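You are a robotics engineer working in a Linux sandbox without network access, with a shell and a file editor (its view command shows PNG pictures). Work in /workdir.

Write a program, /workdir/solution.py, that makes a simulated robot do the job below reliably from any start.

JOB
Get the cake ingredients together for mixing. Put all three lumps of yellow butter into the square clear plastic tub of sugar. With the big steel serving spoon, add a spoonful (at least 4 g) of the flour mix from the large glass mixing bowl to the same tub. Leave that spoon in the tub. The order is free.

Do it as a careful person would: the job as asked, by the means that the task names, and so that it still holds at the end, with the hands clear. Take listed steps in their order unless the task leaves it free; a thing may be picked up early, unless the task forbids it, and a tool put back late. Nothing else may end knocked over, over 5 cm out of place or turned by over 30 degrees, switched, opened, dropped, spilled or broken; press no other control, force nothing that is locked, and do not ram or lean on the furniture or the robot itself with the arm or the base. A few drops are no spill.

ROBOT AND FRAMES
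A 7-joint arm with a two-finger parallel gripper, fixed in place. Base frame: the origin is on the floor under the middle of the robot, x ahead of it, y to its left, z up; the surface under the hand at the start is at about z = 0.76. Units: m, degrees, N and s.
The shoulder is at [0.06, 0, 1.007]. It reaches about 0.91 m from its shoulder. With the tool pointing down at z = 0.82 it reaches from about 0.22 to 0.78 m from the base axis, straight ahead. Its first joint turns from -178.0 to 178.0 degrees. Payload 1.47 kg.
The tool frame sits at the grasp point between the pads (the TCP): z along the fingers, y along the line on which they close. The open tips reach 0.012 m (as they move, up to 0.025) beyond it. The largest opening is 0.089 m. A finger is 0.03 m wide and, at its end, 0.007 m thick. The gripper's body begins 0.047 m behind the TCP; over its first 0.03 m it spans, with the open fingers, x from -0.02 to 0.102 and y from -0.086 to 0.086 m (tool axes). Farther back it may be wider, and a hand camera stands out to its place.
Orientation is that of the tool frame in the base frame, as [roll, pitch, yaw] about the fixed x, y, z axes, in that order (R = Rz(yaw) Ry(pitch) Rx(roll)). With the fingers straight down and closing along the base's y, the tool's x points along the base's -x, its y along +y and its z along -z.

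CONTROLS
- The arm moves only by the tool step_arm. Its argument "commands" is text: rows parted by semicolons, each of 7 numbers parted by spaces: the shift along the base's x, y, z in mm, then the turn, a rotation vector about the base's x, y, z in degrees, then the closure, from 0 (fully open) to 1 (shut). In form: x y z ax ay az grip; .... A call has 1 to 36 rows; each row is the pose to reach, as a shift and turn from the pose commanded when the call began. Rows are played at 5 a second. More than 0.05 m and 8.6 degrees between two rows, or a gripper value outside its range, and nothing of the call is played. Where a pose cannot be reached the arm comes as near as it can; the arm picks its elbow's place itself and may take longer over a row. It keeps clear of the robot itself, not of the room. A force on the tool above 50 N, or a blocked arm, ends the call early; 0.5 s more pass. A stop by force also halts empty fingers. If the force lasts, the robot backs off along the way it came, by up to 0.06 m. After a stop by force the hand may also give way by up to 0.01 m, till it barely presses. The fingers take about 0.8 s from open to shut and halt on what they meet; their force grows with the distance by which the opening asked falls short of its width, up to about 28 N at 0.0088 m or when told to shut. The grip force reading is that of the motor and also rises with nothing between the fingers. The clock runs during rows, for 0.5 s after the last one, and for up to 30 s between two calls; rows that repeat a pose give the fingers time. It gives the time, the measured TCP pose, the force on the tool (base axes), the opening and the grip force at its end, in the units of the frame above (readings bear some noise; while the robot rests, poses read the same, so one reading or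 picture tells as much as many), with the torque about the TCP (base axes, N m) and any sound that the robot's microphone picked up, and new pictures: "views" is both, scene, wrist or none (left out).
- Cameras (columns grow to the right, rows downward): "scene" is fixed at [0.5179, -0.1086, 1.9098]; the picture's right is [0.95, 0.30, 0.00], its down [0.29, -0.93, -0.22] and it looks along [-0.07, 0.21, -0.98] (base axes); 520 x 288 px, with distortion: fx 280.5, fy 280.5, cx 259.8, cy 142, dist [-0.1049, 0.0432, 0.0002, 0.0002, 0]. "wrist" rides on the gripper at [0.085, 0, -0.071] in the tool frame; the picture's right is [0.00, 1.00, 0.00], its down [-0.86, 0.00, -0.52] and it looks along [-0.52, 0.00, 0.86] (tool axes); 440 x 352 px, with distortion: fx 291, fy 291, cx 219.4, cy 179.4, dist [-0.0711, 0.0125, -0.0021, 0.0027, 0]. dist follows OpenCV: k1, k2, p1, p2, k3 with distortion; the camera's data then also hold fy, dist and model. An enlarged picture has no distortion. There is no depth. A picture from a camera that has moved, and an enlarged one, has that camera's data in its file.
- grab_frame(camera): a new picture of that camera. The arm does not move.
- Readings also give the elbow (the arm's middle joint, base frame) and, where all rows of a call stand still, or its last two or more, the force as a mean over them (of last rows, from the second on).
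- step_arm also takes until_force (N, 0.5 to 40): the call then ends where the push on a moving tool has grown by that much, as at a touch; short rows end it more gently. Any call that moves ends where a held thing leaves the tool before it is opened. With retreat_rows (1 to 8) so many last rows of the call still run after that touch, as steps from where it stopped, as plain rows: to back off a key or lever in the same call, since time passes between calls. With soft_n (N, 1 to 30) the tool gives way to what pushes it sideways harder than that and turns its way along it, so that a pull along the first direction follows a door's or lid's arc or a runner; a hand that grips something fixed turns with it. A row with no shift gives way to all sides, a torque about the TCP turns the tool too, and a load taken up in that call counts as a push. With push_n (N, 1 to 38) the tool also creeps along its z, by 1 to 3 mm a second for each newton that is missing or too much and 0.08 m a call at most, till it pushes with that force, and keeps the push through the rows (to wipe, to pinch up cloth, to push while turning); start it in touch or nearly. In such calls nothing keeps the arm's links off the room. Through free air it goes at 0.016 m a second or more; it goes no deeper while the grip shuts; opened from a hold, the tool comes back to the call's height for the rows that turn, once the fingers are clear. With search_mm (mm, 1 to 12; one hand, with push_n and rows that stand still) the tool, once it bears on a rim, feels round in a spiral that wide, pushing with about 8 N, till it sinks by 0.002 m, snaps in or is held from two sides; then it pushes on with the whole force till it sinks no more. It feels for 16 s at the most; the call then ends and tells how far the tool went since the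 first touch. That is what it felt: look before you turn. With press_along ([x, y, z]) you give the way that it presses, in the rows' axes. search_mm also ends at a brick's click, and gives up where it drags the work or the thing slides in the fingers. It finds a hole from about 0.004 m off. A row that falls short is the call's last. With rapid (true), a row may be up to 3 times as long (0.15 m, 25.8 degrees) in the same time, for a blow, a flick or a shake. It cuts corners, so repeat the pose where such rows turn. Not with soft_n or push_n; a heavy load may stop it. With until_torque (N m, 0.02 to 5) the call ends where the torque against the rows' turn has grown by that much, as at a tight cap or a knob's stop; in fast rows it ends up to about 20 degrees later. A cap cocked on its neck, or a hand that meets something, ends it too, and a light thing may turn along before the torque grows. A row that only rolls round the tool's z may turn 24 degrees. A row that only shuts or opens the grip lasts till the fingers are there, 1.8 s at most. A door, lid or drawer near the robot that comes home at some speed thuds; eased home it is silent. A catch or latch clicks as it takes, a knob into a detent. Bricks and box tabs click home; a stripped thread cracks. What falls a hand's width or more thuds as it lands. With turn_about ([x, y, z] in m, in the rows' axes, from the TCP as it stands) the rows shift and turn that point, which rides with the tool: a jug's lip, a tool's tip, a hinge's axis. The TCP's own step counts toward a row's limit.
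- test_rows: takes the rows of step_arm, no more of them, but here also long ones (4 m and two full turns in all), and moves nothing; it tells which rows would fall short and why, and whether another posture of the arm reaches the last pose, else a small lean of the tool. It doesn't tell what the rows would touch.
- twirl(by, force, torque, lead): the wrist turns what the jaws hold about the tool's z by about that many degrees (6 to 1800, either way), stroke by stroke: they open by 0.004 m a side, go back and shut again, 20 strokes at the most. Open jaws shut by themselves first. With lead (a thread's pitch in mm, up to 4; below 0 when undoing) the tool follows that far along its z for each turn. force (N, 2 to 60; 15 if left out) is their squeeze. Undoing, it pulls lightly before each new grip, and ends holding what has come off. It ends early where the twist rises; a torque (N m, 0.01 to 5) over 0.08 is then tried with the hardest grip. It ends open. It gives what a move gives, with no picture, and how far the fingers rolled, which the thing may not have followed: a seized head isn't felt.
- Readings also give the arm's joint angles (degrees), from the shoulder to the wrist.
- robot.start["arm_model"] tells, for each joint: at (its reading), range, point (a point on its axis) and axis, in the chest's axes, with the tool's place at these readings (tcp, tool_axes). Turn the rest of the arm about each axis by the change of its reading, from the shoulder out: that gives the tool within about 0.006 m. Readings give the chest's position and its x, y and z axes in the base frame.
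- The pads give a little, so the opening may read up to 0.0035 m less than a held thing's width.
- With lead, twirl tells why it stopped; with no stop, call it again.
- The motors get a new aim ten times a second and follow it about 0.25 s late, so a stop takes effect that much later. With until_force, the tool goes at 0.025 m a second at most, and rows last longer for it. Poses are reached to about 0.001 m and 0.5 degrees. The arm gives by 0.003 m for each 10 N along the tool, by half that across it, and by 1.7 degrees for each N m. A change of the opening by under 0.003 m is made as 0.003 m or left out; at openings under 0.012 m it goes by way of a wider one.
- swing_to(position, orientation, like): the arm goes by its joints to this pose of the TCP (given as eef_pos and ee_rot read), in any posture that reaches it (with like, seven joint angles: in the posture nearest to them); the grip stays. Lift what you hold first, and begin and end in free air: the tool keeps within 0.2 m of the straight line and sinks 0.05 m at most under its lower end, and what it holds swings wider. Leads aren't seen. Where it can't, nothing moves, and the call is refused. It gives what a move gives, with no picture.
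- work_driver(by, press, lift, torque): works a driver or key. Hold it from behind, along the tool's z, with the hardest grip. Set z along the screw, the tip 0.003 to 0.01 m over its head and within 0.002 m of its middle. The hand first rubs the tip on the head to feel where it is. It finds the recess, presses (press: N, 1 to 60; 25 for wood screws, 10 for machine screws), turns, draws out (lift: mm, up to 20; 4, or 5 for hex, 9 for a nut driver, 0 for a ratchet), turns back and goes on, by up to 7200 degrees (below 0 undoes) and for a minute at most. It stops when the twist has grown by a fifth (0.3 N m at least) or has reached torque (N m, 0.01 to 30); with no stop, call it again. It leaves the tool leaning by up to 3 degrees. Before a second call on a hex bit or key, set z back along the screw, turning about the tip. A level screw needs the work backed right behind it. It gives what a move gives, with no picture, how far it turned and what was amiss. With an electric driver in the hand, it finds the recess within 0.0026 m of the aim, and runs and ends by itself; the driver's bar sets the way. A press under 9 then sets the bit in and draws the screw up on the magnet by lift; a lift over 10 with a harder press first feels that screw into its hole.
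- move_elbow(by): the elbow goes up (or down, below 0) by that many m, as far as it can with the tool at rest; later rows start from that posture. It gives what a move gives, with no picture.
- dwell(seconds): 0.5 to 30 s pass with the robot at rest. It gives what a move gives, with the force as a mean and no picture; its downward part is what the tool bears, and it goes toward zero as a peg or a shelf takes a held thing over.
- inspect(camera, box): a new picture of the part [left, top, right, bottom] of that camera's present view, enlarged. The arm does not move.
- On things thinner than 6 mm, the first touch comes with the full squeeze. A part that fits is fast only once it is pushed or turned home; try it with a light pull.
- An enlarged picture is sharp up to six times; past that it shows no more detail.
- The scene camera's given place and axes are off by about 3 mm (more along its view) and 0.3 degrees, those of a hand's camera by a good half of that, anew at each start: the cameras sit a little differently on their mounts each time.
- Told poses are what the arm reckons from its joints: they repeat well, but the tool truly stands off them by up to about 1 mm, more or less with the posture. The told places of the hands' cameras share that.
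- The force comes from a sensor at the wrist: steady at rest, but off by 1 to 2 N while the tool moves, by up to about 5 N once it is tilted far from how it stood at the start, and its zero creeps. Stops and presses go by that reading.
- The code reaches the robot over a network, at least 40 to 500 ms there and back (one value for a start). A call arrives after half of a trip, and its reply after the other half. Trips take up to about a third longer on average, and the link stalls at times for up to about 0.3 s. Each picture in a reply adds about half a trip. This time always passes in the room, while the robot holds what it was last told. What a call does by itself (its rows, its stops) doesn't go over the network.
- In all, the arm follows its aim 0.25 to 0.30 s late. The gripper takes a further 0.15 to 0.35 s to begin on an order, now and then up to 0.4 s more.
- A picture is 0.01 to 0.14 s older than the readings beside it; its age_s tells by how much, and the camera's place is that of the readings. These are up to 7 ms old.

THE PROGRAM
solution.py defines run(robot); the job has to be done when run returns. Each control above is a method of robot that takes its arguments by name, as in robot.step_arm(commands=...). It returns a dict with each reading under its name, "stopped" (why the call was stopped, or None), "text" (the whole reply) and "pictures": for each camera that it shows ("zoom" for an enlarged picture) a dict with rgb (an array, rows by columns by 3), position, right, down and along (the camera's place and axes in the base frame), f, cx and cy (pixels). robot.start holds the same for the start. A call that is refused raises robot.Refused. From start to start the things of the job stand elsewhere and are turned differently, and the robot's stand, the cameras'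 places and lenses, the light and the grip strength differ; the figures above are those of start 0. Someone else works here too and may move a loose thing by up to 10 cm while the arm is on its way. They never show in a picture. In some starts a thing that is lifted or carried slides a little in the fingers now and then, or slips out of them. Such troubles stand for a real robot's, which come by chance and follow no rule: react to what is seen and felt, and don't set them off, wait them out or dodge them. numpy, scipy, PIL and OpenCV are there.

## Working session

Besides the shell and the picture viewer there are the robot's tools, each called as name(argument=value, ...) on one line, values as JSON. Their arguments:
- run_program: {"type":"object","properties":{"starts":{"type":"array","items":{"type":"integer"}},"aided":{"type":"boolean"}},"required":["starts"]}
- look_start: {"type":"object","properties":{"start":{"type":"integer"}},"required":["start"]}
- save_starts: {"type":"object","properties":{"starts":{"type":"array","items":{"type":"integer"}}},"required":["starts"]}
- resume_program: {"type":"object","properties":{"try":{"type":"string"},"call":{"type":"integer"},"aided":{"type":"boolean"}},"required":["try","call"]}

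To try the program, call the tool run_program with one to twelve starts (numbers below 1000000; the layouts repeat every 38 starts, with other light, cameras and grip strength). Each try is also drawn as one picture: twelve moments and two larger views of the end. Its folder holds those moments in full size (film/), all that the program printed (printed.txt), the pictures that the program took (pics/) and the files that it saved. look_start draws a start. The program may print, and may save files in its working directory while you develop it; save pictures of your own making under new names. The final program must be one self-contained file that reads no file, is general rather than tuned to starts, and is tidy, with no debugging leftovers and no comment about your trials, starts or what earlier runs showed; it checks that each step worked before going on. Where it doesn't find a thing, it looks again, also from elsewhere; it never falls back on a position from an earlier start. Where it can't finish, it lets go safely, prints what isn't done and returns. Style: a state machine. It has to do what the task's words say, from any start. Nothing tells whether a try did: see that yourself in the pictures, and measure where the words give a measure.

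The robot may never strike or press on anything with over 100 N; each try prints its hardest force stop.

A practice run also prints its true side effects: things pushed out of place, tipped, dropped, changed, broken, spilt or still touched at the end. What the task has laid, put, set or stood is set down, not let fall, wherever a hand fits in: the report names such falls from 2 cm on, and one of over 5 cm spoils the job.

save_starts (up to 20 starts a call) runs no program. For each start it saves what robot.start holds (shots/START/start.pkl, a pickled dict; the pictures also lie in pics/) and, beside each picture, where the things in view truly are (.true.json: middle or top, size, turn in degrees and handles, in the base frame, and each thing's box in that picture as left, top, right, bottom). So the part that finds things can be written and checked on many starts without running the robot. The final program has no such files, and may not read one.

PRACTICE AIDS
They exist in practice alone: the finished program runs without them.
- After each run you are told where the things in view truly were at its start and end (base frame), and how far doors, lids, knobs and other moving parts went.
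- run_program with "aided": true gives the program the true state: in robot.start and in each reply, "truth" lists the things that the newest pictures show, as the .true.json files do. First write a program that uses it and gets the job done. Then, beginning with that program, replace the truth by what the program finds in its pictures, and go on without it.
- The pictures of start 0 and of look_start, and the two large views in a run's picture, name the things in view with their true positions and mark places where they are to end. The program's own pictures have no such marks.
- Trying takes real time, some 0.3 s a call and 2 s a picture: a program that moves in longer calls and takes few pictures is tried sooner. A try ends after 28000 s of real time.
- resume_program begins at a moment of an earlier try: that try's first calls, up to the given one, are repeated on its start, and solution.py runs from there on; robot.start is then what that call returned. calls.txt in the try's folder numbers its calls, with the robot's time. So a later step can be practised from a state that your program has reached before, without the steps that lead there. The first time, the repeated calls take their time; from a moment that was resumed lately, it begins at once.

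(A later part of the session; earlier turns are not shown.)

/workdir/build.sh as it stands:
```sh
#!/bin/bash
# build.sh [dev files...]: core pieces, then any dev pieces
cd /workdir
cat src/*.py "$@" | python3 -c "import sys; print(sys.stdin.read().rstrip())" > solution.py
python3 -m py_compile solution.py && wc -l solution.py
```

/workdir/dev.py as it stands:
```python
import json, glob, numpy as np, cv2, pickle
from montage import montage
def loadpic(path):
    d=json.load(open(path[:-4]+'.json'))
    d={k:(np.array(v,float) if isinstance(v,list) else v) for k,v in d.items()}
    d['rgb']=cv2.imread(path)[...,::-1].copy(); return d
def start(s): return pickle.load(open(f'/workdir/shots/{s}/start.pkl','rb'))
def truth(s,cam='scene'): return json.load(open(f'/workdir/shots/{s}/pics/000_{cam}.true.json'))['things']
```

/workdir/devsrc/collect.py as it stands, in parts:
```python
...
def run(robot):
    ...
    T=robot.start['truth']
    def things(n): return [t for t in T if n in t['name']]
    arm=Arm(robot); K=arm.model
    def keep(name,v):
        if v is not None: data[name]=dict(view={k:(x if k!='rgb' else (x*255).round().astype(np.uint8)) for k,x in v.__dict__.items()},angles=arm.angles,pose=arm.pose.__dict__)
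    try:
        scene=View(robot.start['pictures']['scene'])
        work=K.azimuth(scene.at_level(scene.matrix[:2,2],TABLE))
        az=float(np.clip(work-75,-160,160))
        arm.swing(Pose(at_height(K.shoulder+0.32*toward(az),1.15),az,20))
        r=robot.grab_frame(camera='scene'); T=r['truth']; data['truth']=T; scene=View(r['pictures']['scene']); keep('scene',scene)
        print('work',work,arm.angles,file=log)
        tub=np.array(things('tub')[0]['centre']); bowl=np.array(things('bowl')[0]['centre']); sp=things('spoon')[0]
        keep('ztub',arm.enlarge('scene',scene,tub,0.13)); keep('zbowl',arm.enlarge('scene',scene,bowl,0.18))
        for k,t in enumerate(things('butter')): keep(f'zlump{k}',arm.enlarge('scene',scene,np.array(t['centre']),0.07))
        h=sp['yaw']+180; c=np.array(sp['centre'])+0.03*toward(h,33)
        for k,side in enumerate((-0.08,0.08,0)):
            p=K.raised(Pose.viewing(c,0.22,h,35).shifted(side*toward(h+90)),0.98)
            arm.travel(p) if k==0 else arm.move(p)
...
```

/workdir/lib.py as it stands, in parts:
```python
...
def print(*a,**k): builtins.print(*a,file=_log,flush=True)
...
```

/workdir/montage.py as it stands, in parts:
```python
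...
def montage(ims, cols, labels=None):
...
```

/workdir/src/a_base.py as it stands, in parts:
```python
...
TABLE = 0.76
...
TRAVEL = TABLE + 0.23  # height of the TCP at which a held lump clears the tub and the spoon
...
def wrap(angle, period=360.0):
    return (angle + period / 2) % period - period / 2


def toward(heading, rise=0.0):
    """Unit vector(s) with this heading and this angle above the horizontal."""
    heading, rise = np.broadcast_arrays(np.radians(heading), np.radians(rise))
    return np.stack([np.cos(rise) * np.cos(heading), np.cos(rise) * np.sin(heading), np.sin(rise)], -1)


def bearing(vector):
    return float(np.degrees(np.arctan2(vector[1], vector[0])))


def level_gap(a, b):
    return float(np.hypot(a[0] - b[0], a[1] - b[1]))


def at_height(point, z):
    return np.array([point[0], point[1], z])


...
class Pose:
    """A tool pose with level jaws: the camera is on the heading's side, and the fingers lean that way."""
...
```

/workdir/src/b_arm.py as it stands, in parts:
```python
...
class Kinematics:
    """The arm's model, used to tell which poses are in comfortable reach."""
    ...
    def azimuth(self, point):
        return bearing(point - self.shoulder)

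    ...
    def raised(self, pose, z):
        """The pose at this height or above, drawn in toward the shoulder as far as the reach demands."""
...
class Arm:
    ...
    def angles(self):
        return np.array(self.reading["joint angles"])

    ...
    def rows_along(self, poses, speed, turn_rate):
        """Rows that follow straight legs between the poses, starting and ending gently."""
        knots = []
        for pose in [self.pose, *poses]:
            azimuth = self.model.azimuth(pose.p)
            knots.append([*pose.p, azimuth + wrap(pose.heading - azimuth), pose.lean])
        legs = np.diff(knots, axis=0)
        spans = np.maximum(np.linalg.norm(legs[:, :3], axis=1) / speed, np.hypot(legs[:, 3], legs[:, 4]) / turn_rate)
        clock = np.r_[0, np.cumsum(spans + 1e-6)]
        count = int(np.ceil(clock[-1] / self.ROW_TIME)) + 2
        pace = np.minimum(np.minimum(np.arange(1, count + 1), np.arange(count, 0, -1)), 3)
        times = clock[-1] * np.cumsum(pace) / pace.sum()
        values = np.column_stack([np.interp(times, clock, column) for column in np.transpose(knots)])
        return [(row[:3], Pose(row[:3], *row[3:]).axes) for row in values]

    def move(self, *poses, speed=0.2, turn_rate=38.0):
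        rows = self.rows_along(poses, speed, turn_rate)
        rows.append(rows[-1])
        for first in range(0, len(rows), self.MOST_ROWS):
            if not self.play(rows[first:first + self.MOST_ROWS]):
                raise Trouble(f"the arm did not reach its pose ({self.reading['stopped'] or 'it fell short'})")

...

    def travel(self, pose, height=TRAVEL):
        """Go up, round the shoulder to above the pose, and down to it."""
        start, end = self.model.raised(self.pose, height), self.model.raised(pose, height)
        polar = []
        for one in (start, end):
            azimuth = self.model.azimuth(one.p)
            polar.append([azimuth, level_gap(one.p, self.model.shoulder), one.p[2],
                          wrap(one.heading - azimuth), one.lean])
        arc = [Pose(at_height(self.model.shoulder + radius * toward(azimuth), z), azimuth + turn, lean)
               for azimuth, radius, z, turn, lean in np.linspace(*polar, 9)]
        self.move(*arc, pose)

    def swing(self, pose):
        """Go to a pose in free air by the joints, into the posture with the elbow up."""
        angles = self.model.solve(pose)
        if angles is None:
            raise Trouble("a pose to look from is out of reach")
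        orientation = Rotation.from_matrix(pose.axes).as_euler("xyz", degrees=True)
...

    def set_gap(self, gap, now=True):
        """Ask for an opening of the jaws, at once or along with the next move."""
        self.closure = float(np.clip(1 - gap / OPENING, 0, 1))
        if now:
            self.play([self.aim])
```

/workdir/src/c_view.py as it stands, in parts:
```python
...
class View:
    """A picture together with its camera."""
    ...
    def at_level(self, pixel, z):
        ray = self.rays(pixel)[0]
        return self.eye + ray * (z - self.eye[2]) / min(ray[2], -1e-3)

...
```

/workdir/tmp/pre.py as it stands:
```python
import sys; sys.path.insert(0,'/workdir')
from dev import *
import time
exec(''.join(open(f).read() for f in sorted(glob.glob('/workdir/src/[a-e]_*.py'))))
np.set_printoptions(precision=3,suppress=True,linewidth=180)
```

run_program(starts=[44,49,69,75], aided=true)

```text
start 44: the program ran to its end; ended at 0 s after 1 calls; force stops 0; side effects: none; picture: runs/009_start44/film.png
truly, at the start (base frame, m): butter piece middle [0.275, 0.17, 0.784], turned 104.0 degrees; clear plastic tub middle [0.532, -0.023, 0.831], turned 73.0 degrees; butter piece middle [0.641, 0.013, 0.789], turned -4.0 degrees; butter piece middle [0.764, 0.285, 0.782], turned -143.0 degrees; steel serving spoon middle [0.702, -0.26, 0.833], turned -173.0 degrees; large glass mixing bowl middle [0.654, -0.267, 0.813], turned -90.0 degrees; salt mill plunger middle [0.718, 0.15, 0.878], slid to -0.0 (shut 0.0, open 0.016)
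truly, at the end (base frame, m): butter piece middle [0.275, 0.17, 0.784], turned 104.0 degrees; clear plastic tub middle [0.532, -0.023, 0.831], turned 73.0 degrees; butter piece middle [0.641, 0.013, 0.789], turned -4.0 degrees; butter piece middle [0.764, 0.285, 0.782], turned -143.0 degrees; steel serving spoon middle [0.702, -0.26, 0.833], turned -173.0 degrees; large glass mixing bowl middle [0.654, -0.267, 0.813], turned -90.0 degrees; salt mill plunger middle [0.718, 0.15, 0.878], slid to -0.0 (shut 0.0, open 0.016)
truly, parts that move: salt mill plunger slides from 0 (shut) to 16 (open) mm: -0 at the start, -0 to -0 on the way, -0 at the end
FAILED

start 49: the program ran to its end; ended at 0 s after 1 calls; force stops 0; side effects: none; picture: runs/009_start49/film.png
truly, at the start (base frame, m): butter piece middle [0.391, 0.332, 0.784], turned 57.0 degrees; clear plastic tub middle [0.598, 0.282, 0.831], turned -103.0 degrees; butter piece middle [0.36, 0.519, 0.789], turned -142.0 degrees; butter piece middle [0.698, 0.501, 0.782], turned 3.0 degrees; steel serving spoon middle [0.702, -0.06, 0.833], turned -173.0 degrees; large glass mixing bowl middle [0.654, -0.067, 0.813], turned -90.0 degrees
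truly, at the end (base frame, m): butter piece middle [0.391, 0.332, 0.784], turned 57.0 degrees; clear plastic tub middle [0.598, 0.282, 0.831], turned -103.0 degrees; butter piece middle [0.36, 0.519, 0.789], turned -142.0 degrees; butter piece middle [0.698, 0.501, 0.782], turned 3.0 degrees; steel serving spoon middle [0.702, -0.06, 0.833], turned -173.0 degrees; large glass mixing bowl middle [0.654, -0.067, 0.813], turned -90.0 degrees
FAILED

start 69: the program ran to its end; ended at 32 s after 28 calls; force stops 0; side effects: none; picture: runs/009_start69/film.png
truly, at the start (base frame, m): butter piece middle [0.123, 0.603, 0.784], turned 51.0 degrees; clear plastic tub middle [0.345, 0.61, 0.831], turned -29.0 degrees; butter piece middle [0.016, 0.876, 0.789], turned -89.0 degrees; butter piece middle [0.076, 0.556, 0.782], turned -152.0 degrees; steel serving spoon middle [0.539, 0.525, 0.833], turned -128.0 degrees; large glass mixing bowl middle [0.51, 0.486, 0.813], turned -45.0 degrees
truly, at the end (base frame, m): butter piece middle [0.123, 0.603, 0.784], turned 51.0 degrees; clear plastic tub middle [0.345, 0.61, 0.831], turned -29.0 degrees; butter piece middle [0.016, 0.876, 0.789], turned -89.0 degrees; butter piece middle [0.076, 0.556, 0.782], turned -152.0 degrees; steel serving spoon middle [0.539, 0.525, 0.833], turned -128.0 degrees; large glass mixing bowl middle [0.51, 0.486, 0.813], turned -45.0 degrees; salt mill plunger middle [0.259, 0.826, 0.878], slid to -0.0 (shut 0.0, open 0.016); steel salt mill middle [0.259, 0.826, 0.812], turned -45.0 degrees; strawberry middle [0.364, 0.803, 0.781], turned 53.0 degrees; strawberry middle [0.336, 0.838, 0.781], turned 78.0 degrees; strawberry middle [0.365, 0.829, 0.784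], turned 116.0 degrees; strawberry middle [0.402, 0.795, 0.78], turned -89.0 degrees; small steel whisk middle [-0.142, 0.848, 0.783], turned -45.0 degrees
truly, parts that move: salt mill plunger slides from 0 (shut) to 16 (open) mm: -0 at the start, -0 to -0 on the way, -0 at the end; kitchen scale tare button slides from 0 (shut) to 2 (open) mm: -0 at the start, -0 to -0 on the way, -0 at the end

start 75: the program ran to its end; ended at 36 s after 24 calls; force stops 0; side effects: none; picture: runs/009_start75/film.png
truly, at the start (base frame, m): butter piece middle [0.435, -0.626, 0.784], turned 59.0 degrees; clear plastic tub middle [0.219, -0.635, 0.831], turned 170.0 degrees; butter piece middle [0.634, -0.611, 0.789], turned 170.0 degrees; butter piece middle [0.367, -0.638, 0.782], turned 93.0 degrees; steel serving spoon middle [-0.01, -0.702, 0.833], turned 97.0 degrees; large glass mixing bowl middle [-0.017, -0.654, 0.813], turned 180.0 degrees
truly, at the end (base frame, m): butter piece middle [0.435, -0.626, 0.784], turned 59.0 degrees; clear plastic tub middle [0.219, -0.635, 0.831], turned 170.0 degrees; butter piece middle [0.634, -0.611, 0.789], turned 170.0 degrees; butter piece middle [0.367, -0.638, 0.782], turned 93.0 degrees; steel serving spoon middle [-0.01, -0.702, 0.833], turned 97.0 degrees; large glass mixing bowl middle [-0.017, -0.654, 0.813], turned 180.0 degrees; salt mill plunger middle [0.4, -0.718, 0.878], slid to -0.0 (shut 0.0, open 0.016); steel salt mill middle [0.4, -0.718, 0.812], turned 180.0 degrees; strawberry middle [0.354, -0.78, 0.781], turned -57.0 degrees; strawberry middle [0.351, -0.807, 0.797], turned -130.0 degrees; strawberry middle [0.31, -0.776, 0.781], turned -82.0 degrees; strawberry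 middle [0.328, -0.794, 0.784], turned -19.0 degrees; strawberry middle [0.377, -0.806, 0.78], turned -160.0 degrees; strawberry middle [0.325, -0.827, 0.804], turned -46.0 degrees; strawberry middle [0.355, -0.841, 0.805], turned 66.0 degrees; strawberry middle [0.277, -0.797, 0.78], turned 136.0 degrees
truly, parts that move: salt mill plunger slides from 0 (shut) to 16 (open) mm: -0 at the start, -0 to -0 on the way, -0 at the end; kitchen scale tare button slides from 0 (shut) to 2 (open) mm: -0 at the start, -0 to -0 on the way, -0 at the end
```

```bash
cd /workdir && for s in 44 49 69; do cat runs/009_start$s/log.txt; done; cat runs/009_start44/calls.txt
```

```text
Traceback (most recent call last):
  File "solution.py", line 615, in run
    arm.swing(Pose(at_height(K.shoulder+0.32*toward(az),1.15),az,20))
    ~~~~~~~~~^^^^^^^^^^^^^^^^^^^^^^^^^^^^^^^^^^^^^^^^^^^^^^^^^^^^^^^^
  File "solution.py", line 417, in swing
    self.reading = self.robot.swing_to(position=pose.p.tolist(), orientation=orientation.tolist(),
                   ~~~~~~~~~~~~~~~~~~~^^^^^^^^^^^^^^^^^^^^^^^^^^^^^^^^^^^^^^^^^^^^^^^^^^^^^^^^^^^^
Refused: it found no way there; nothing moved
Traceback (most recent call last):
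  File "solution.py", line 615, in run
    arm.swing(Pose(at_height(K.shoulder+0.32*toward(az),1.15),az,20))
    ~~~~~~~~~^^^^^^^^^^^^^^^^^^^^^^^^^^^^^^^^^^^^^^^^^^^^^^^^^^^^^^^^
  File "solution.py", line 417, in swing
    self.reading = self.robot.swing_to(position=pose.p.tolist(), orientation=orientation.tolist(),
                   ~~~~~~~~~~~~~~~~~~~^^^^^^^^^^^^^^^^^^^^^^^^^^^^^^^^^^^^^^^^^^^^^^^^^^^^^^^^^^^^
Refused: it found no way there; nothing moved
work 74.91380278242737 [ 1.000e-01 -4.530e+01 -3.000e-01  1.306e+02  0.000e+00  7.460e+01
  1.000e-01]
spoon Pose(p=array([0.5902877 , 0.46070372, 0.98      ]), heading=52.0, lean=35) [ 26.2  25.1  16.   97.1   1.   24.4 -14.1]
spoon Pose(p=array([0.46420598, 0.55920955, 0.98      ]), heading=52.0, lean=35) [ 46.1  21.9   9.  101.  -12.1  22.8  11.2]
spoon Pose(p=array([0.52724684, 0.50995664, 0.98      ]), heading=52.0, lean=35) [ 35.5  22.5  13.  100.7  -5.   22.6  -2. ]
lump Pose(p=array([0.12336934, 0.60654114, 0.99251454]), heading=84.04565732161558, lean=20) [ 57.5  13.7  29.  104.4 -10.   43.9   6.8]
lump Pose(p=array([0.01854029, 0.82553539, 0.99133106]), heading=92.88172820958556, lean=35) [ 84.1  58.2  22.6  41.3 -23.9  48.3   8. ]
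lump Pose(p=array([0.07610176, 0.55955889, 0.99051454]), heading=88.36217577119338, lean=20) [ 57.6   3.6  31.4 116.2  -3.4  40.9   2.2]cat: runs/009_start44/calls.txt: No such file or directory
```

```bash
cd /workdir && cat > tmp/t3.py <<'E'
exec(open('/workdir/tmp/pre.py').read())
print(start(0)['arm_model']['range'])
for s in range(40):
    d=start(s); K=Kinematics(d); p=np.array(d['eef_pos']); ax=Rotation.from_euler('xyz',d['ee_rot'],degrees=True).as_matrix()
    h=wrap(bearing(ax[:,1])+90); az=K.azimuth(p); v=View(d['pictures']['scene']); w=v.at_level(v.matrix[:2,2],TABLE)
    print(s,p,'sh',K.shoulder,'az %.0f rel %.0f'%(az,wrap(h-az)),'z',ax[:,2].round(2),np.round(d['joint angles']),'work az %.0f r %.2f'%(K.azimuth(w),level_gap(w,K.shoulder)))
E
python3 tmp/t3.py
```

```text
[[-175.0, 175.0], [-116.0, 118.0], [-175.0, 175.0], [-3.0, 181.0], [-175.0, 175.0], [-95.0, 178.0], [-175.0, 175.0]]
0 [0.349 0.404 1.142] sh [0.06  0.    1.007] az 54 rel 126 z [ 0. -0. -1.] [  54.    6.    0.   81.    0.   93. -126.] work az 20 r 0.41
1 [0.291 0.364 1.203] sh [ 0.06  -0.     1.007] az 58 rel 122 z [ 0. -0. -1.] [  56.   -3.    1.   81.   -0.  102. -122.] work az 18 r 0.42
2 [ 0.378 -0.104  1.197] sh [ 0.06  -0.     1.007] az -18 rel -162 z [-0. -0. -1.] [-103.  -44.   44.   97.   32.  114.  126.] work az 15 r 0.45
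3 [ 0.419 -0.054  1.18 ] sh [ 0.06  -0.     1.007] az -9 rel -171 z [-0.  0. -1.] [-94. -42.  49.  98.  32. 110. 138.] work az 11 r 0.35
4 [0.323 0.332 1.201] sh [0.06  0.    1.007] az 52 rel 128 z [ 0. -0. -1.] [  51.   -5.    1.   84.    0.  101. -128.] work az 23 r 0.50
5 [ 0.47  -0.223  1.144] sh [ 0.06  -0.     1.007] az -29 rel -152 z [-0. -0. -1.] [-27.  -0.  -2.  88.  -0.  92. 152.] work az 19 r 0.47
6 [ 0.411 -0.274  1.182] sh [0.06  0.    1.007] az -38 rel -142 z [ 0.  0. -1.] [-20.  -2. -17.  84.  -0.  98. 143.] work az 10 r 0.39
7 [0.331 0.399 1.134] sh [ 0.06  -0.     1.007] az 56 rel 124 z [ 0.  0. -1.] [  55.    2.    1.   87.   -0.   91. -124.] work az 18 r 0.36
8 [ 0.384 -0.077  1.172] sh [0.06  0.    1.007] az -13 rel -167 z [-0. -0. -1.] [-84. -40.  41. 105.  26. 106. 138.] work az 13 r 0.32
9 [ 0.318 -0.214  1.214] sh [ 0.06  -0.     1.007] az -40 rel -140 z [-0.  0. -1.] [-34. -20.  -4.  96.  -2. 105. 142.] work az -0 r 0.45
10 [0.367 0.047 1.203] sh [ 0.06  -0.     1.007] az 9 rel 171 z [-0. -0. -1.] [  81.  -41.  -38.  100.  -26.  112. -140.] work az 20 r 0.51
11 [0.444 0.148 1.138] sh [0.06  0.    1.007] az 21 rel 159 z [-0.  0. -1.] [  85.  -20.  -50.  100.  -16.   93. -145.] work az 22 r 0.54
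12 [0.306 0.095 1.155] sh [ 0.06  -0.     1.007] az 21 rel 159 z [-0.  0. -1.] [  66.  -44.  -24.  118.  -17.  103. -136.] work az 13 r 0.46
13 [ 0.317 -0.048  1.175] sh [ 0.06  -0.     1.007] az -11 rel -169 z [ 0.  0. -1.] [-88. -56.  32. 111.  30. 117. 125.] work az -1 r 0.38
14 [ 0.391 -0.019  1.151] sh [ 0.06  -0.     1.007] az -3 rel -177 z [-0.  0. -1.] [-79. -46.  43. 109.  30. 106. 142.] work az 18 r 0.46
15 [ 0.373 -0.18   1.148] sh [ 0.06  -0.     1.007] az -30 rel -150 z [-0.  0. -1.] [-37. -20.   6. 107.   2.  93. 148.] work az 0 r 0.47
16 [ 0.391 -0.021  1.215] sh [ 0.06  -0.     1.007] az -4 rel -176 z [ 0. -0. -1.] [-99. -49.  43.  92.  37. 122. 134.] work az 7 r 0.40
17 [ 0.413 -0.168  1.17 ] sh [ 0.06  -0.     1.007] az -25 rel -155 z [ 0.  0. -1.] [-40. -14.  12.  98.   3.  96. 152.] work az 21 r 0.42
18 [0.309 0.339 1.171] sh [0.06  0.    1.007] az 54 rel 126 z [ 0.  0. -1.] [  53.   -8.    1.   92.    0.   96. -126.] work az 13 r 0.35
19 [0.357 0.279 1.173] sh [ 0.06  -0.     1.007] az 43 rel 137 z [ 0.  0. -1.] [  42.  -10.    1.   94.    0.   96. -137.] work az 2 r 0.35
20 [0.356 0.295 1.178] sh [0.06  0.    1.007] az 45 rel 135 z [ 0. -0. -1.] [  44.   -8.    1.   90.    0.   97. -135.] work az 25 r 0.47
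21 [0.358 0.028 1.209] sh [0.06  0.    1.007] az 5 rel 175 z [-0.  0. -1.] [  79.  -43.  -36.  100.  -26.  115. -141.] work az 9 r 0.40
22 [ 0.422 -0.236  1.184] sh [0.06  0.    1.007] az -33 rel -147 z [ 0.  0. -1.] [-33.  -5.   0.  86.   0.  98. 147.] work az 1 r 0.42
23 [0.391 0.021 1.187] sh [ 0.06  -0.     1.007] az 4 rel 176 z [-0. -0. -1.] [-86. -50.  43. 100.  36. 116. 143.] work az 31 r 0.58
24 [0.39  0.029 1.214] sh [ 0.06  -0.     1.007] az 5 rel 175 z [ 0.  0. -1.] [-90. -49.  43.  92.  37. 122. 143.] work az 3 r 0.44
25 [0.276 0.371 1.218] sh [0.06  0.    1.007] az 60 rel 120 z [-0. -0. -1.] [  57.   -2.    2.   77.    0.  105. -120.] work az 23 r 0.43
26 [ 0.389 -0.046  1.195] sh [ 0.06  -0.     1.007] az -8 rel -172 z [ 0.  0. -1.] [-86. -41.  42.  99.  28. 111. 140.] work az 19 r 0.51
27 [ 0.376 -0.112  1.115] sh [ 0.06  -0.     1.007] az -20 rel -160 z [ 0. -0. -1.] [-86. -43.  41. 116.  27.  97. 131.] work az 12 r 0.35
28 [0.356 0.05  1.148] sh [ 0.06  -0.     1.007] az 10 rel 170 z [-0. -0. -1.] [  72.  -45.  -35.  114.  -24.  104. -140.] work az 25 r 0.43
29 [ 0.37  -0.131  1.208] sh [ 0.06  -0.     1.007] az -23 rel -157 z [ 0. -0. -1.] [-102.  -39.   43.   95.   28.  113.  125.] work az 17 r 0.41
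30 [0.357 0.332 1.142] sh [ 0.06  -0.     1.007] az 48 rel 132 z [-0.  0. -1.] [  47.   -5.    1.   93.    0.   91. -132.] work az 13 r 0.46
31 [0.463 0.225 1.139] sh [ 0.06  -0.     1.007] az 29 rel 151 z [-0.  0. -1.] [  29.   -2.    0.   90.    0.   91. -151.] work az 65 r 0.51
32 [0.297 0.287 1.217] sh [0.06  0.    1.007] az 50 rel 130 z [-0.  0. -1.] [  49.  -13.    1.   89.    0.  104. -130.] work az 24 r 0.48
33 [ 0.387 -0.058  1.219] sh [ 0.06  -0.     1.007] az -10 rel -170 z [-0. -0. -1.] [-101.  -45.   43.   92.   34.  120.  131.] work az 4 r 0.43
34 [ 0.401 -0.121  1.195] sh [0.06  0.    1.007] az -20 rel -161 z [-0. -0. -1.] [-40. -18.  15.  96.   5. 101. 156.] work az 12 r 0.53
35 [ 0.403 -0.244  1.181] sh [0.06  0.    1.007] az -35 rel -145 z [-0. -0. -1.] [-36.  -7.   0.  89.   0.  98. 145.] work az -7 r 0.39
36 [ 0.42  -0.088  1.149] sh [0.06  0.    1.007] az -14 rel -166 z [-0. -0. -1.] [-97. -42.  50. 103.  32. 105. 134.] work az 7 r 0.34
37 [ 0.276 -0.327  1.212] sh [ 0.06  -0.     1.007] az -57 rel -123 z [-0. -0. -1.] [-56. -10.  -1.  87.  -0. 103. 124.] work az -78 r 0.61
38 [ 0.413 -0.093  1.169] sh [0.06  0.    1.007] az -15 rel -165 z [-0. -0. -1.] [-98. -41.  49. 100.  31. 107. 133.] work az 18 r 0.50
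39 [ 0.39  -0.037  1.168] sh [0.06  0.    1.007] az -6 rel -174 z [-0.  0. -1.] [-81. -43.  42. 105.  28. 107. 141.] work az 14 r 0.47
```

```bash
cd /workdir && python3 - <<'E'
import re
p='src/b_arm.py'; s=open(p).read()
s=s.replace('''        knots = []
        for pose in [self.pose, *poses]:
            azimuth = self.model.azimuth(pose.p)
            knots.append([*pose.p, azimuth + wrap(pose.heading - azimuth), pose.lean])
        legs''','''        knots = np.array([[*pose.p, pose.heading, pose.lean] for pose in [self.pose, *poses]])
        knots[:, 3] = np.unwrap(knots[:, 3], period=360)
        legs''')
s=s.replace("np.transpose(knots)","knots.T")
a=s.index('    def travel('); b=s.index('    def set_gap')
s=s[:a]+'''    def travel(self, pose, height=TRAVEL):
        """Go up, round the shoulder to above the pose, and down to it; the wrist turns the way that it has room."""
        polar = []
        for end, turned in ((self.pose, -self.angles[6]), (pose, 0.0)):
            end = self.model.raised(end, height)
            azimuth = self.model.azimuth(end.p)
            polar.append([azimuth, level_gap(end.p, self.model.shoulder), end.p[2],
                          turned + wrap(end.heading - azimuth - turned), end.lean])
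        arc = [Pose(at_height(self.model.shoulder + radius * toward(azimuth), z), azimuth + turn, lean)
               for azimuth, radius, z, turn, lean in np.linspace(*polar, 9)]
        self.move(*arc, pose)

    def raise_elbow(self):
        if abs(self.angles[2]) > 12:
            self.reading = self.robot.move_elbow(by=0.2)

'''+s[b:]
open(p,'w').write(s)
p='devsrc/collect.py'; s=open(p).read()
s=s.replace('''        az=float(np.clip(work-75,-160,160))
        arm.swing(Pose(at_height(K.shoulder+0.32*toward(az),1.15),az,20))
''','''        az=work-80 if work>-30 else work+80
        arm.travel(Pose(at_height(K.shoulder+0.42*toward(az),1.1),az,10)); print('parked',arm.angles,file=log); arm.raise_elbow(); print(arm.reading['text'],file=log)
''')
open(p,'w').write(s)
E
./build.sh devsrc/collect.py
```

```text
628 solution.py
```

run_program(starts=[44,49,61,40,42,64,70,72], aided=true)

```text
start 44: the program ran to its end; ended at 39 s after 27 calls; force stops 0; side effects: none; picture: runs/010_start44/film.png
truly, at the start (base frame, m): butter piece middle [0.275, 0.17, 0.784], turned 104.0 degrees; clear plastic tub middle [0.532, -0.023, 0.831], turned 73.0 degrees; butter piece middle [0.641, 0.013, 0.789], turned -4.0 degrees; butter piece middle [0.764, 0.285, 0.782], turned -143.0 degrees; steel serving spoon middle [0.702, -0.26, 0.833], turned -173.0 degrees; large glass mixing bowl middle [0.654, -0.267, 0.813], turned -90.0 degrees; salt mill plunger middle [0.718, 0.15, 0.878], slid to -0.0 (shut 0.0, open 0.016)
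truly, at the end (base frame, m): butter piece middle [0.275, 0.17, 0.784], turned 104.0 degrees; clear plastic tub middle [0.532, -0.023, 0.831], turned 73.0 degrees; butter piece middle [0.641, 0.013, 0.789], turned -4.0 degrees; butter piece middle [0.764, 0.285, 0.782], turned -143.0 degrees; steel serving spoon middle [0.702, -0.26, 0.833], turned -173.0 degrees; large glass mixing bowl middle [0.654, -0.267, 0.813], turned -90.0 degrees; salt mill plunger middle [0.718, 0.15, 0.878], slid to -0.0 (shut 0.0, open 0.016); steel salt mill middle [0.718, 0.15, 0.812], turned -90.0 degrees; brown egg middle [0.928, 0.231, 0.827], turned -91.0 degrees; cocoa tub middle [0.928, 0.354, 0.824], turned -38.0 degrees; brown egg middle [0.928, 0.189, 0.827], turned -91.0 degrees; green flour bag middle [0.8, 0.404, 0.872]; green bowl middle [0.936, 0.21, 0.822], turned -90.0 degrees; strawberry middle [0.806, 0.128, 0.78], turned -70.0 degrees; strawberry middle [0.841, 0.105, 0.805], turned 156.0 degrees; small glass bowl middle [0.936, 0.217, 0.798], turned -90.0 degrees
truly, parts that move: salt mill plunger slides from 0 (shut) to 16 (open) mm: -0 at the start, -0 to -0 on the way, -0 at the end

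start 49: the program ran to its end; ended at 35 s after 29 calls; force stops 0; side effects: none; picture: runs/010_start49/film.png
truly, at the start (base frame, m): butter piece middle [0.391, 0.332, 0.784], turned 57.0 degrees; clear plastic tub middle [0.598, 0.282, 0.831], turned -103.0 degrees; butter piece middle [0.36, 0.519, 0.789], turned -142.0 degrees; butter piece middle [0.698, 0.501, 0.782], turned 3.0 degrees; steel serving spoon middle [0.702, -0.06, 0.833], turned -173.0 degrees; large glass mixing bowl middle [0.654, -0.067, 0.813], turned -90.0 degrees
truly, at the end (base frame, m): butter piece middle [0.391, 0.332, 0.784], turned 57.0 degrees; clear plastic tub middle [0.598, 0.282, 0.831], turned -103.0 degrees; butter piece middle [0.36, 0.519, 0.789], turned -142.0 degrees; butter piece middle [0.698, 0.501, 0.782], turned 3.0 degrees; steel serving spoon middle [0.702, -0.06, 0.833], turned -173.0 degrees; large glass mixing bowl middle [0.654, -0.067, 0.813], turned -90.0 degrees; salt mill plunger middle [0.718, 0.35, 0.878], slid to -0.0 (shut 0.0, open 0.016); steel salt mill middle [0.718, 0.35, 0.812], turned -90.0 degrees; strawberry middle [0.806, 0.328, 0.78], turned -70.0 degrees; strawberry middle [0.78, 0.304, 0.781], turned 33.0 degrees; strawberry middle [0.807, 0.301, 0.797], turned -40.0 degrees; green flour bag middle [0.8, 0.604, 0.872]; strawberry middle [0.841, 0.305, 0.805], turned 156.0 degrees; strawberry middle [0.829, 0.312, 0.782], turned -38.0 degrees; strawberry middle [0.794, 0.278, 0.784], turned 71.0 degrees; brown egg middle [0.928, 0.431, 0.827], turned -91.0 degrees
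truly, parts that move: salt mill plunger slides from 0 (shut) to 16 (open) mm: -0 at the start, -0 to -0 on the way, -0 at the end

start 61: the program ran to its end; ended at 38 s after 28 calls; force stops 0; side effects: none; picture: runs/010_start61/film.png
truly, at the start (base frame, m): butter piece middle [0.543, 0.556, 0.784], turned -29.0 degrees; clear plastic tub middle [0.584, 0.232, 0.831], turned -60.0 degrees; butter piece middle [0.396, 0.499, 0.789], turned 174.0 degrees; butter piece middle [0.474, 0.513, 0.782], turned 125.0 degrees; steel serving spoon middle [0.702, -0.01, 0.833], turned -173.0 degrees; large glass mixing bowl middle [0.654, -0.017, 0.813], turned -90.0 degrees
truly, at the end (base frame, m): butter piece middle [0.543, 0.556, 0.784], turned -29.0 degrees; clear plastic tub middle [0.584, 0.232, 0.831], turned -60.0 degrees; butter piece middle [0.396, 0.499, 0.789], turned 174.0 degrees; butter piece middle [0.474, 0.513, 0.782], turned 125.0 degrees; steel serving spoon middle [0.702, -0.01, 0.833], turned -173.0 degrees; large glass mixing bowl middle [0.654, -0.017, 0.813], turned -90.0 degrees; small steel whisk middle [0.45, 0.7, 0.783], turned -90.0 degrees; salt mill plunger middle [0.718, 0.4, 0.878], slid to -0.0 (shut 0.0, open 0.016); steel salt mill middle [0.718, 0.4, 0.812], turned -90.0 degrees; strawberry middle [0.78, 0.354, 0.781], turned 33.0 degrees; strawberry middle [0.806, 0.378, 0.78], turned -70.0 degrees; strawberry middle [0.776, 0.31, 0.781], turned 8.0 degrees; strawberry middle [0.807, 0.351, 0.797], turned -40.0 degrees; strawberry middle [0.794, 0.328, 0.784], turned 71.0 degrees; green flour bag middle [0.8, 0.654, 0.872]; strawberry middle [0.797, 0.278, 0.78], turned -134.0 degrees
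truly, parts that move: salt mill plunger slides from 0 (shut) to 16 (open) mm: -0 at the start, -0 to -0 on the way, -0 at the end

start 40: the program ran to its end; ended at 50 s after 32 calls; force stops 0; side effects: none; picture: runs/010_start40/film.png
truly, at the start (base frame, m): butter piece middle [0.562, 0.408, 0.784], turned 121.0 degrees; clear plastic tub middle [0.496, 0.191, 0.831], turned 58.0 degrees; butter piece middle [0.316, 0.279, 0.789], turned -64.0 degrees; butter piece middle [0.655, 0.262, 0.782], turned -24.0 degrees; steel serving spoon middle [0.702, -0.11, 0.833], turned -173.0 degrees; large glass mixing bowl middle [0.654, -0.117, 0.813], turned -90.0 degrees
truly, at the end (base frame, m): butter piece middle [0.562, 0.408, 0.784], turned 121.0 degrees; clear plastic tub middle [0.496, 0.191, 0.831], turned 58.0 degrees; butter piece middle [0.316, 0.279, 0.789], turned -64.0 degrees; butter piece middle [0.655, 0.262, 0.782], turned -24.0 degrees; steel serving spoon middle [0.702, -0.11, 0.833], turned -173.0 degrees; large glass mixing bowl middle [0.654, -0.117, 0.813], turned -90.0 degrees; salt mill plunger middle [0.718, 0.3, 0.878], slid to -0.0 (shut 0.0, open 0.016); steel salt mill middle [0.718, 0.3, 0.812], turned -90.0 degrees; strawberry middle [0.78, 0.254, 0.781], turned 33.0 degrees; strawberry middle [0.776, 0.21, 0.781], turned 8.0 degrees; strawberry middle [0.794, 0.228, 0.784], turned 71.0 degrees; strawberry middle [0.807, 0.251, 0.797], turned -40.0 degrees; strawberry middle [0.806, 0.278, 0.78], turned -70.0 degrees; strawberry middle [0.797, 0.178, 0.78], turned -134.0 degrees; strawberry middle [0.814, 0.199, 0.784], turned -62.0 degrees; strawberry middle [0.827, 0.225, 0.804], turned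 44.0 degrees
truly, parts that move: salt mill plunger slides from 0 (shut) to 16 (open) mm: -0 at the start, -0 to -0 on the way, -0 at the end

start 42: the program ran to its end; ended at 32 s after 24 calls; force stops 0; side effects: none; picture: runs/010_start42/film.png
truly, at the start (base frame, m): butter piece middle [0.583, 0.294, 0.784], turned 139.0 degrees; clear plastic tub middle [0.472, 0.168, 0.831], turned 78.0 degrees; butter piece middle [0.505, 0.64, 0.789], turned 1.0 degrees; butter piece middle [0.629, 0.406, 0.782], turned -102.0 degrees; steel serving spoon middle [0.702, -0.06, 0.833], turned -173.0 degrees; large glass mixing bowl middle [0.654, -0.067, 0.813], turned -90.0 degrees
truly, at the end (base frame, m): butter piece middle [0.583, 0.294, 0.784], turned 139.0 degrees; clear plastic tub middle [0.472, 0.168, 0.831], turned 78.0 degrees; butter piece middle [0.505, 0.64, 0.789], turned 1.0 degrees; butter piece middle [0.629, 0.406, 0.782], turned -102.0 degrees; steel serving spoon middle [0.702, -0.06, 0.833], turned -173.0 degrees; large glass mixing bowl middle [0.654, -0.067, 0.813], turned -90.0 degrees; salt mill plunger middle [0.718, 0.351, 0.878], slid to -0.0 (shut 0.0, open 0.016); steel salt mill middle [0.718, 0.351, 0.812], turned -90.0 degrees; strawberry middle [0.78, 0.304, 0.781], turned 33.0 degrees; strawberry middle [0.806, 0.301, 0.797], turned -40.0 degrees; strawberry middle [0.806, 0.328, 0.78], turned -70.0 degrees; strawberry middle [0.794, 0.278, 0.784], turned 71.0 degrees; strawberry middle [0.776, 0.26, 0.781], turned 8.0 degrees; strawberry middle [0.841, 0.306, 0.805], turned 156.0 degrees; strawberry middle [0.829, 0.312, 0.782], turned -38.0 degrees; strawberry middle [0.827, 0.275, 0.804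], turned 44.0 degrees
truly, parts that move: salt mill plunger slides from 0 (shut) to 16 (open) mm: -0 at the start, -0 to -0 on the way, -0 at the end; kitchen scale tare button slides from 0 (shut) to 2 (open) mm: -0 at the start, -0 to -0 on the way, -0 at the end

start 64: the program ran to its end; ended at 37 s after 28 calls; force stops 0; side effects: none; picture: runs/010_start64/film.png
truly, at the start (base frame, m): butter piece middle [0.393, 0.075, 0.784], turned -79.0 degrees; clear plastic tub middle [0.597, 0.206, 0.831], turned -175.0 degrees; butter piece middle [0.499, 0.364, 0.789], turned 76.0 degrees; butter piece middle [0.588, 0.524, 0.782], turned 70.0 degrees; steel serving spoon middle [0.702, -0.06, 0.833], turned -173.0 degrees; large glass mixing bowl middle [0.654, -0.067, 0.813], turned -90.0 degrees
truly, at the end (base frame, m): butter piece middle [0.393, 0.075, 0.784], turned -79.0 degrees; clear plastic tub middle [0.597, 0.206, 0.831], turned -175.0 degrees; butter piece middle [0.499, 0.364, 0.789], turned 76.0 degrees; butter piece middle [0.588, 0.524, 0.782], turned 70.0 degrees; steel serving spoon middle [0.702, -0.06, 0.833], turned -173.0 degrees; large glass mixing bowl middle [0.654, -0.067, 0.813], turned -90.0 degrees; salt mill plunger middle [0.718, 0.35, 0.878], slid to -0.0 (shut 0.0, open 0.016); steel salt mill middle [0.718, 0.35, 0.812], turned -90.0 degrees; small steel whisk middle [0.45, 0.65, 0.783], turned -90.0 degrees; green flour bag middle [0.8, 0.604, 0.872]; strawberry middle [0.806, 0.328, 0.78], turned -70.0 degrees; kitchen scale tare button middle [0.559, 0.815, 0.779], slid to -0.0 (shut 0.0, open 0.002); strawberry middle [0.78, 0.304, 0.781], turned 33.0 degrees; strawberry middle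 [0.807, 0.301, 0.797], turned -40.0 degrees; strawberry middle [0.829, 0.312, 0.782], turned -38.0 degrees; strawberry middle [0.841, 0.305, 0.805], turned 156.0 degrees
truly, parts that move: salt mill plunger slides from 0 (shut) to 16 (open) mm: -0 at the start, -0 to -0 on the way, -0 at the end; kitchen scale tare button slides from 0 (shut) to 2 (open) mm: -0 at the start, -0 to -0 on the way, -0 at the end

start 70: the program ran to its end; ended at 32 s after 27 calls; force stops 0; side effects: none; picture: runs/010_start70/film.png
truly, at the start (base frame, m): butter piece middle [0.453, 0.318, 0.784], turned -23.0 degrees; clear plastic tub middle [0.576, 0.174, 0.831], turned -163.0 degrees; butter piece middle [0.586, 0.577, 0.789], turned 117.0 degrees; butter piece middle [0.614, 0.291, 0.782], turned -132.0 degrees; steel serving spoon middle [0.752, -0.06, 0.833], turned -173.0 degrees; large glass mixing bowl middle [0.704, -0.067, 0.813], turned -90.0 degrees
truly, at the end (base frame, m): butter piece middle [0.453, 0.318, 0.784], turned -23.0 degrees; clear plastic tub middle [0.576, 0.174, 0.831], turned -163.0 degrees; butter piece middle [0.586, 0.577, 0.789], turned 117.0 degrees; butter piece middle [0.614, 0.291, 0.782], turned -132.0 degrees; steel serving spoon middle [0.752, -0.06, 0.833], turned -173.0 degrees; large glass mixing bowl middle [0.704, -0.067, 0.813], turned -90.0 degrees; salt mill plunger middle [0.768, 0.351, 0.878], slid to -0.0 (shut 0.0, open 0.016); steel salt mill middle [0.768, 0.351, 0.812], turned -90.0 degrees; strawberry middle [0.826, 0.26, 0.781], turned 8.0 degrees; strawberry middle [0.83, 0.304, 0.781], turned 33.0 degrees; strawberry middle [0.844, 0.278, 0.784], turned 71.0 degrees; strawberry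 middle [0.856, 0.301, 0.797], turned -40.0 degrees; strawberry middle [0.847, 0.228, 0.78], turned -134.0 degrees; strawberry middle [0.856, 0.328, 0.78], turned -70.0 degrees; strawberry middle [0.877, 0.275, 0.804], turned 44.0 degrees; strawberry middle [0.864, 0.249, 0.784], turned -62.0 degrees
truly, parts that move: salt mill plunger slides from 0 (shut) to 16 (open) mm: -0 at the start, -0 to -0 on the way, -0 at the end; kitchen scale tare button slides from 0 (shut) to 2 (open) mm: -0 at the start, -0 to -0 on the way, -0 at the end

start 72: the program ran to its end; ended at 29 s after 27 calls; force stops 0; side effects: none; picture: runs/010_start72/film.png
truly, at the start (base frame, m): butter piece middle [0.598, 0.402, 0.784], turned -29.0 degrees; clear plastic tub middle [0.678, 0.144, 0.831], turned 112.0 degrees; butter piece middle [0.602, 0.478, 0.789], turned 23.0 degrees; butter piece middle [0.596, 0.298, 0.782], turned 64.0 degrees; steel serving spoon middle [0.752, -0.06, 0.833], turned -173.0 degrees; large glass mixing bowl middle [0.704, -0.067, 0.813], turned -90.0 degrees
truly, at the end (base frame, m): butter piece middle [0.598, 0.402, 0.784], turned -29.0 degrees; clear plastic tub middle [0.678, 0.144, 0.831], turned 112.0 degrees; butter piece middle [0.602, 0.478, 0.789], turned 23.0 degrees; butter piece middle [0.596, 0.298, 0.782], turned 64.0 degrees; steel serving spoon middle [0.752, -0.06, 0.833], turned -173.0 degrees; large glass mixing bowl middle [0.704, -0.067, 0.813], turned -90.0 degrees; salt mill plunger middle [0.768, 0.35, 0.878], slid to -0.0 (shut 0.0, open 0.016); steel salt mill middle [0.768, 0.35, 0.812], turned -90.0 degrees; strawberry middle [0.826, 0.26, 0.781], turned 8.0 degrees; strawberry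 middle [0.83, 0.304, 0.781], turned 33.0 degrees; strawberry middle [0.844, 0.278, 0.784], turned 71.0 degrees; strawberry middle [0.847, 0.228, 0.78], turned -134.0 degrees; strawberry middle [0.857, 0.301, 0.797], turned -40.0 degrees; strawberry middle [0.856, 0.328, 0.78], turned -70.0 degrees; strawberry middle [0.864, 0.249, 0.784], turned -62.0 degrees; strawberry middle [0.877, 0.275, 0.804], turned 44.0 degrees
truly, parts that move: salt mill plunger slides from 0 (shut) to 16 (open) mm: -0 at the start, -0 to -0 on the way, -0 at the end
```

```bash
cd /workdir && head -3 runs/010_start40/log.txt; grep -h -A0 "joint angles\|parked\|elbow" runs/010_start{40,61,64}/log.txt; grep -l Traceback runs/010*/log.txt; cat >> tmp/pre.py <<'E'
def view_of(d):
    v=View.__new__(View); v.__dict__.update(d['view']); v.rgb=v.rgb.astype(np.float32)/255; return v
DATA={int(f.split('start')[1].split('/')[0]):pickle.load(open(f,'rb')) for f in sorted(glob.glob('/workdir/runs/0*/data.pkl'))}
DATA={k:d for k,d in DATA.items() if 'tub1' in d}
def tr(d,n): return [t for t in d['truth'] if n in t['name']]
def bgr(v): return np.ascontiguousarray((v.rgb[...,::-1]*255).astype(np.uint8))
E
python3 - <<'E'
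exec(open('/workdir/tmp/pre.py').read())
ims=[];L=[]
for s,d in DATA.items():
    for k in ('spoon0','spoon2'): ims.append(bgr(view_of(d[k]))); L.append(f'{s} {k}')
cv2.imwrite('/workdir/tmp/a.png',montage(ims,5,L))
E
```

```text
parked [-14.  -26.9 -40.3 116.2 -19.8  75.9  16.6]
time: 10.9
eef_pos: [0.2321, -0.3834, 1.1004]
parked [-14.  -26.9 -40.3 116.2 -19.8  75.9  16.6]
--
joint angles: [-53.4, -19.5, -10.3, 117.0, -3.9, 72.5, 3.2]
elbow: [0.0231, 0.034, 1.2998]
--
parked [-61.9 -19.6   7.8 117.4   3.1  72.   -2.5]
--
joint angles: [-61.9, -19.6, 7.8, 117.4, 3.1, 72.0, -2.5]
elbow: [0.0429, 0.047, 1.3]
--
parked [-65.  -19.3  -1.3 117.3  -0.4  72.1   0.4]
--
joint angles: [-65.0, -19.3, -1.3, 117.3, -0.4, 72.1, 0.4]
elbow: [0.039, 0.043, 1.301]
```

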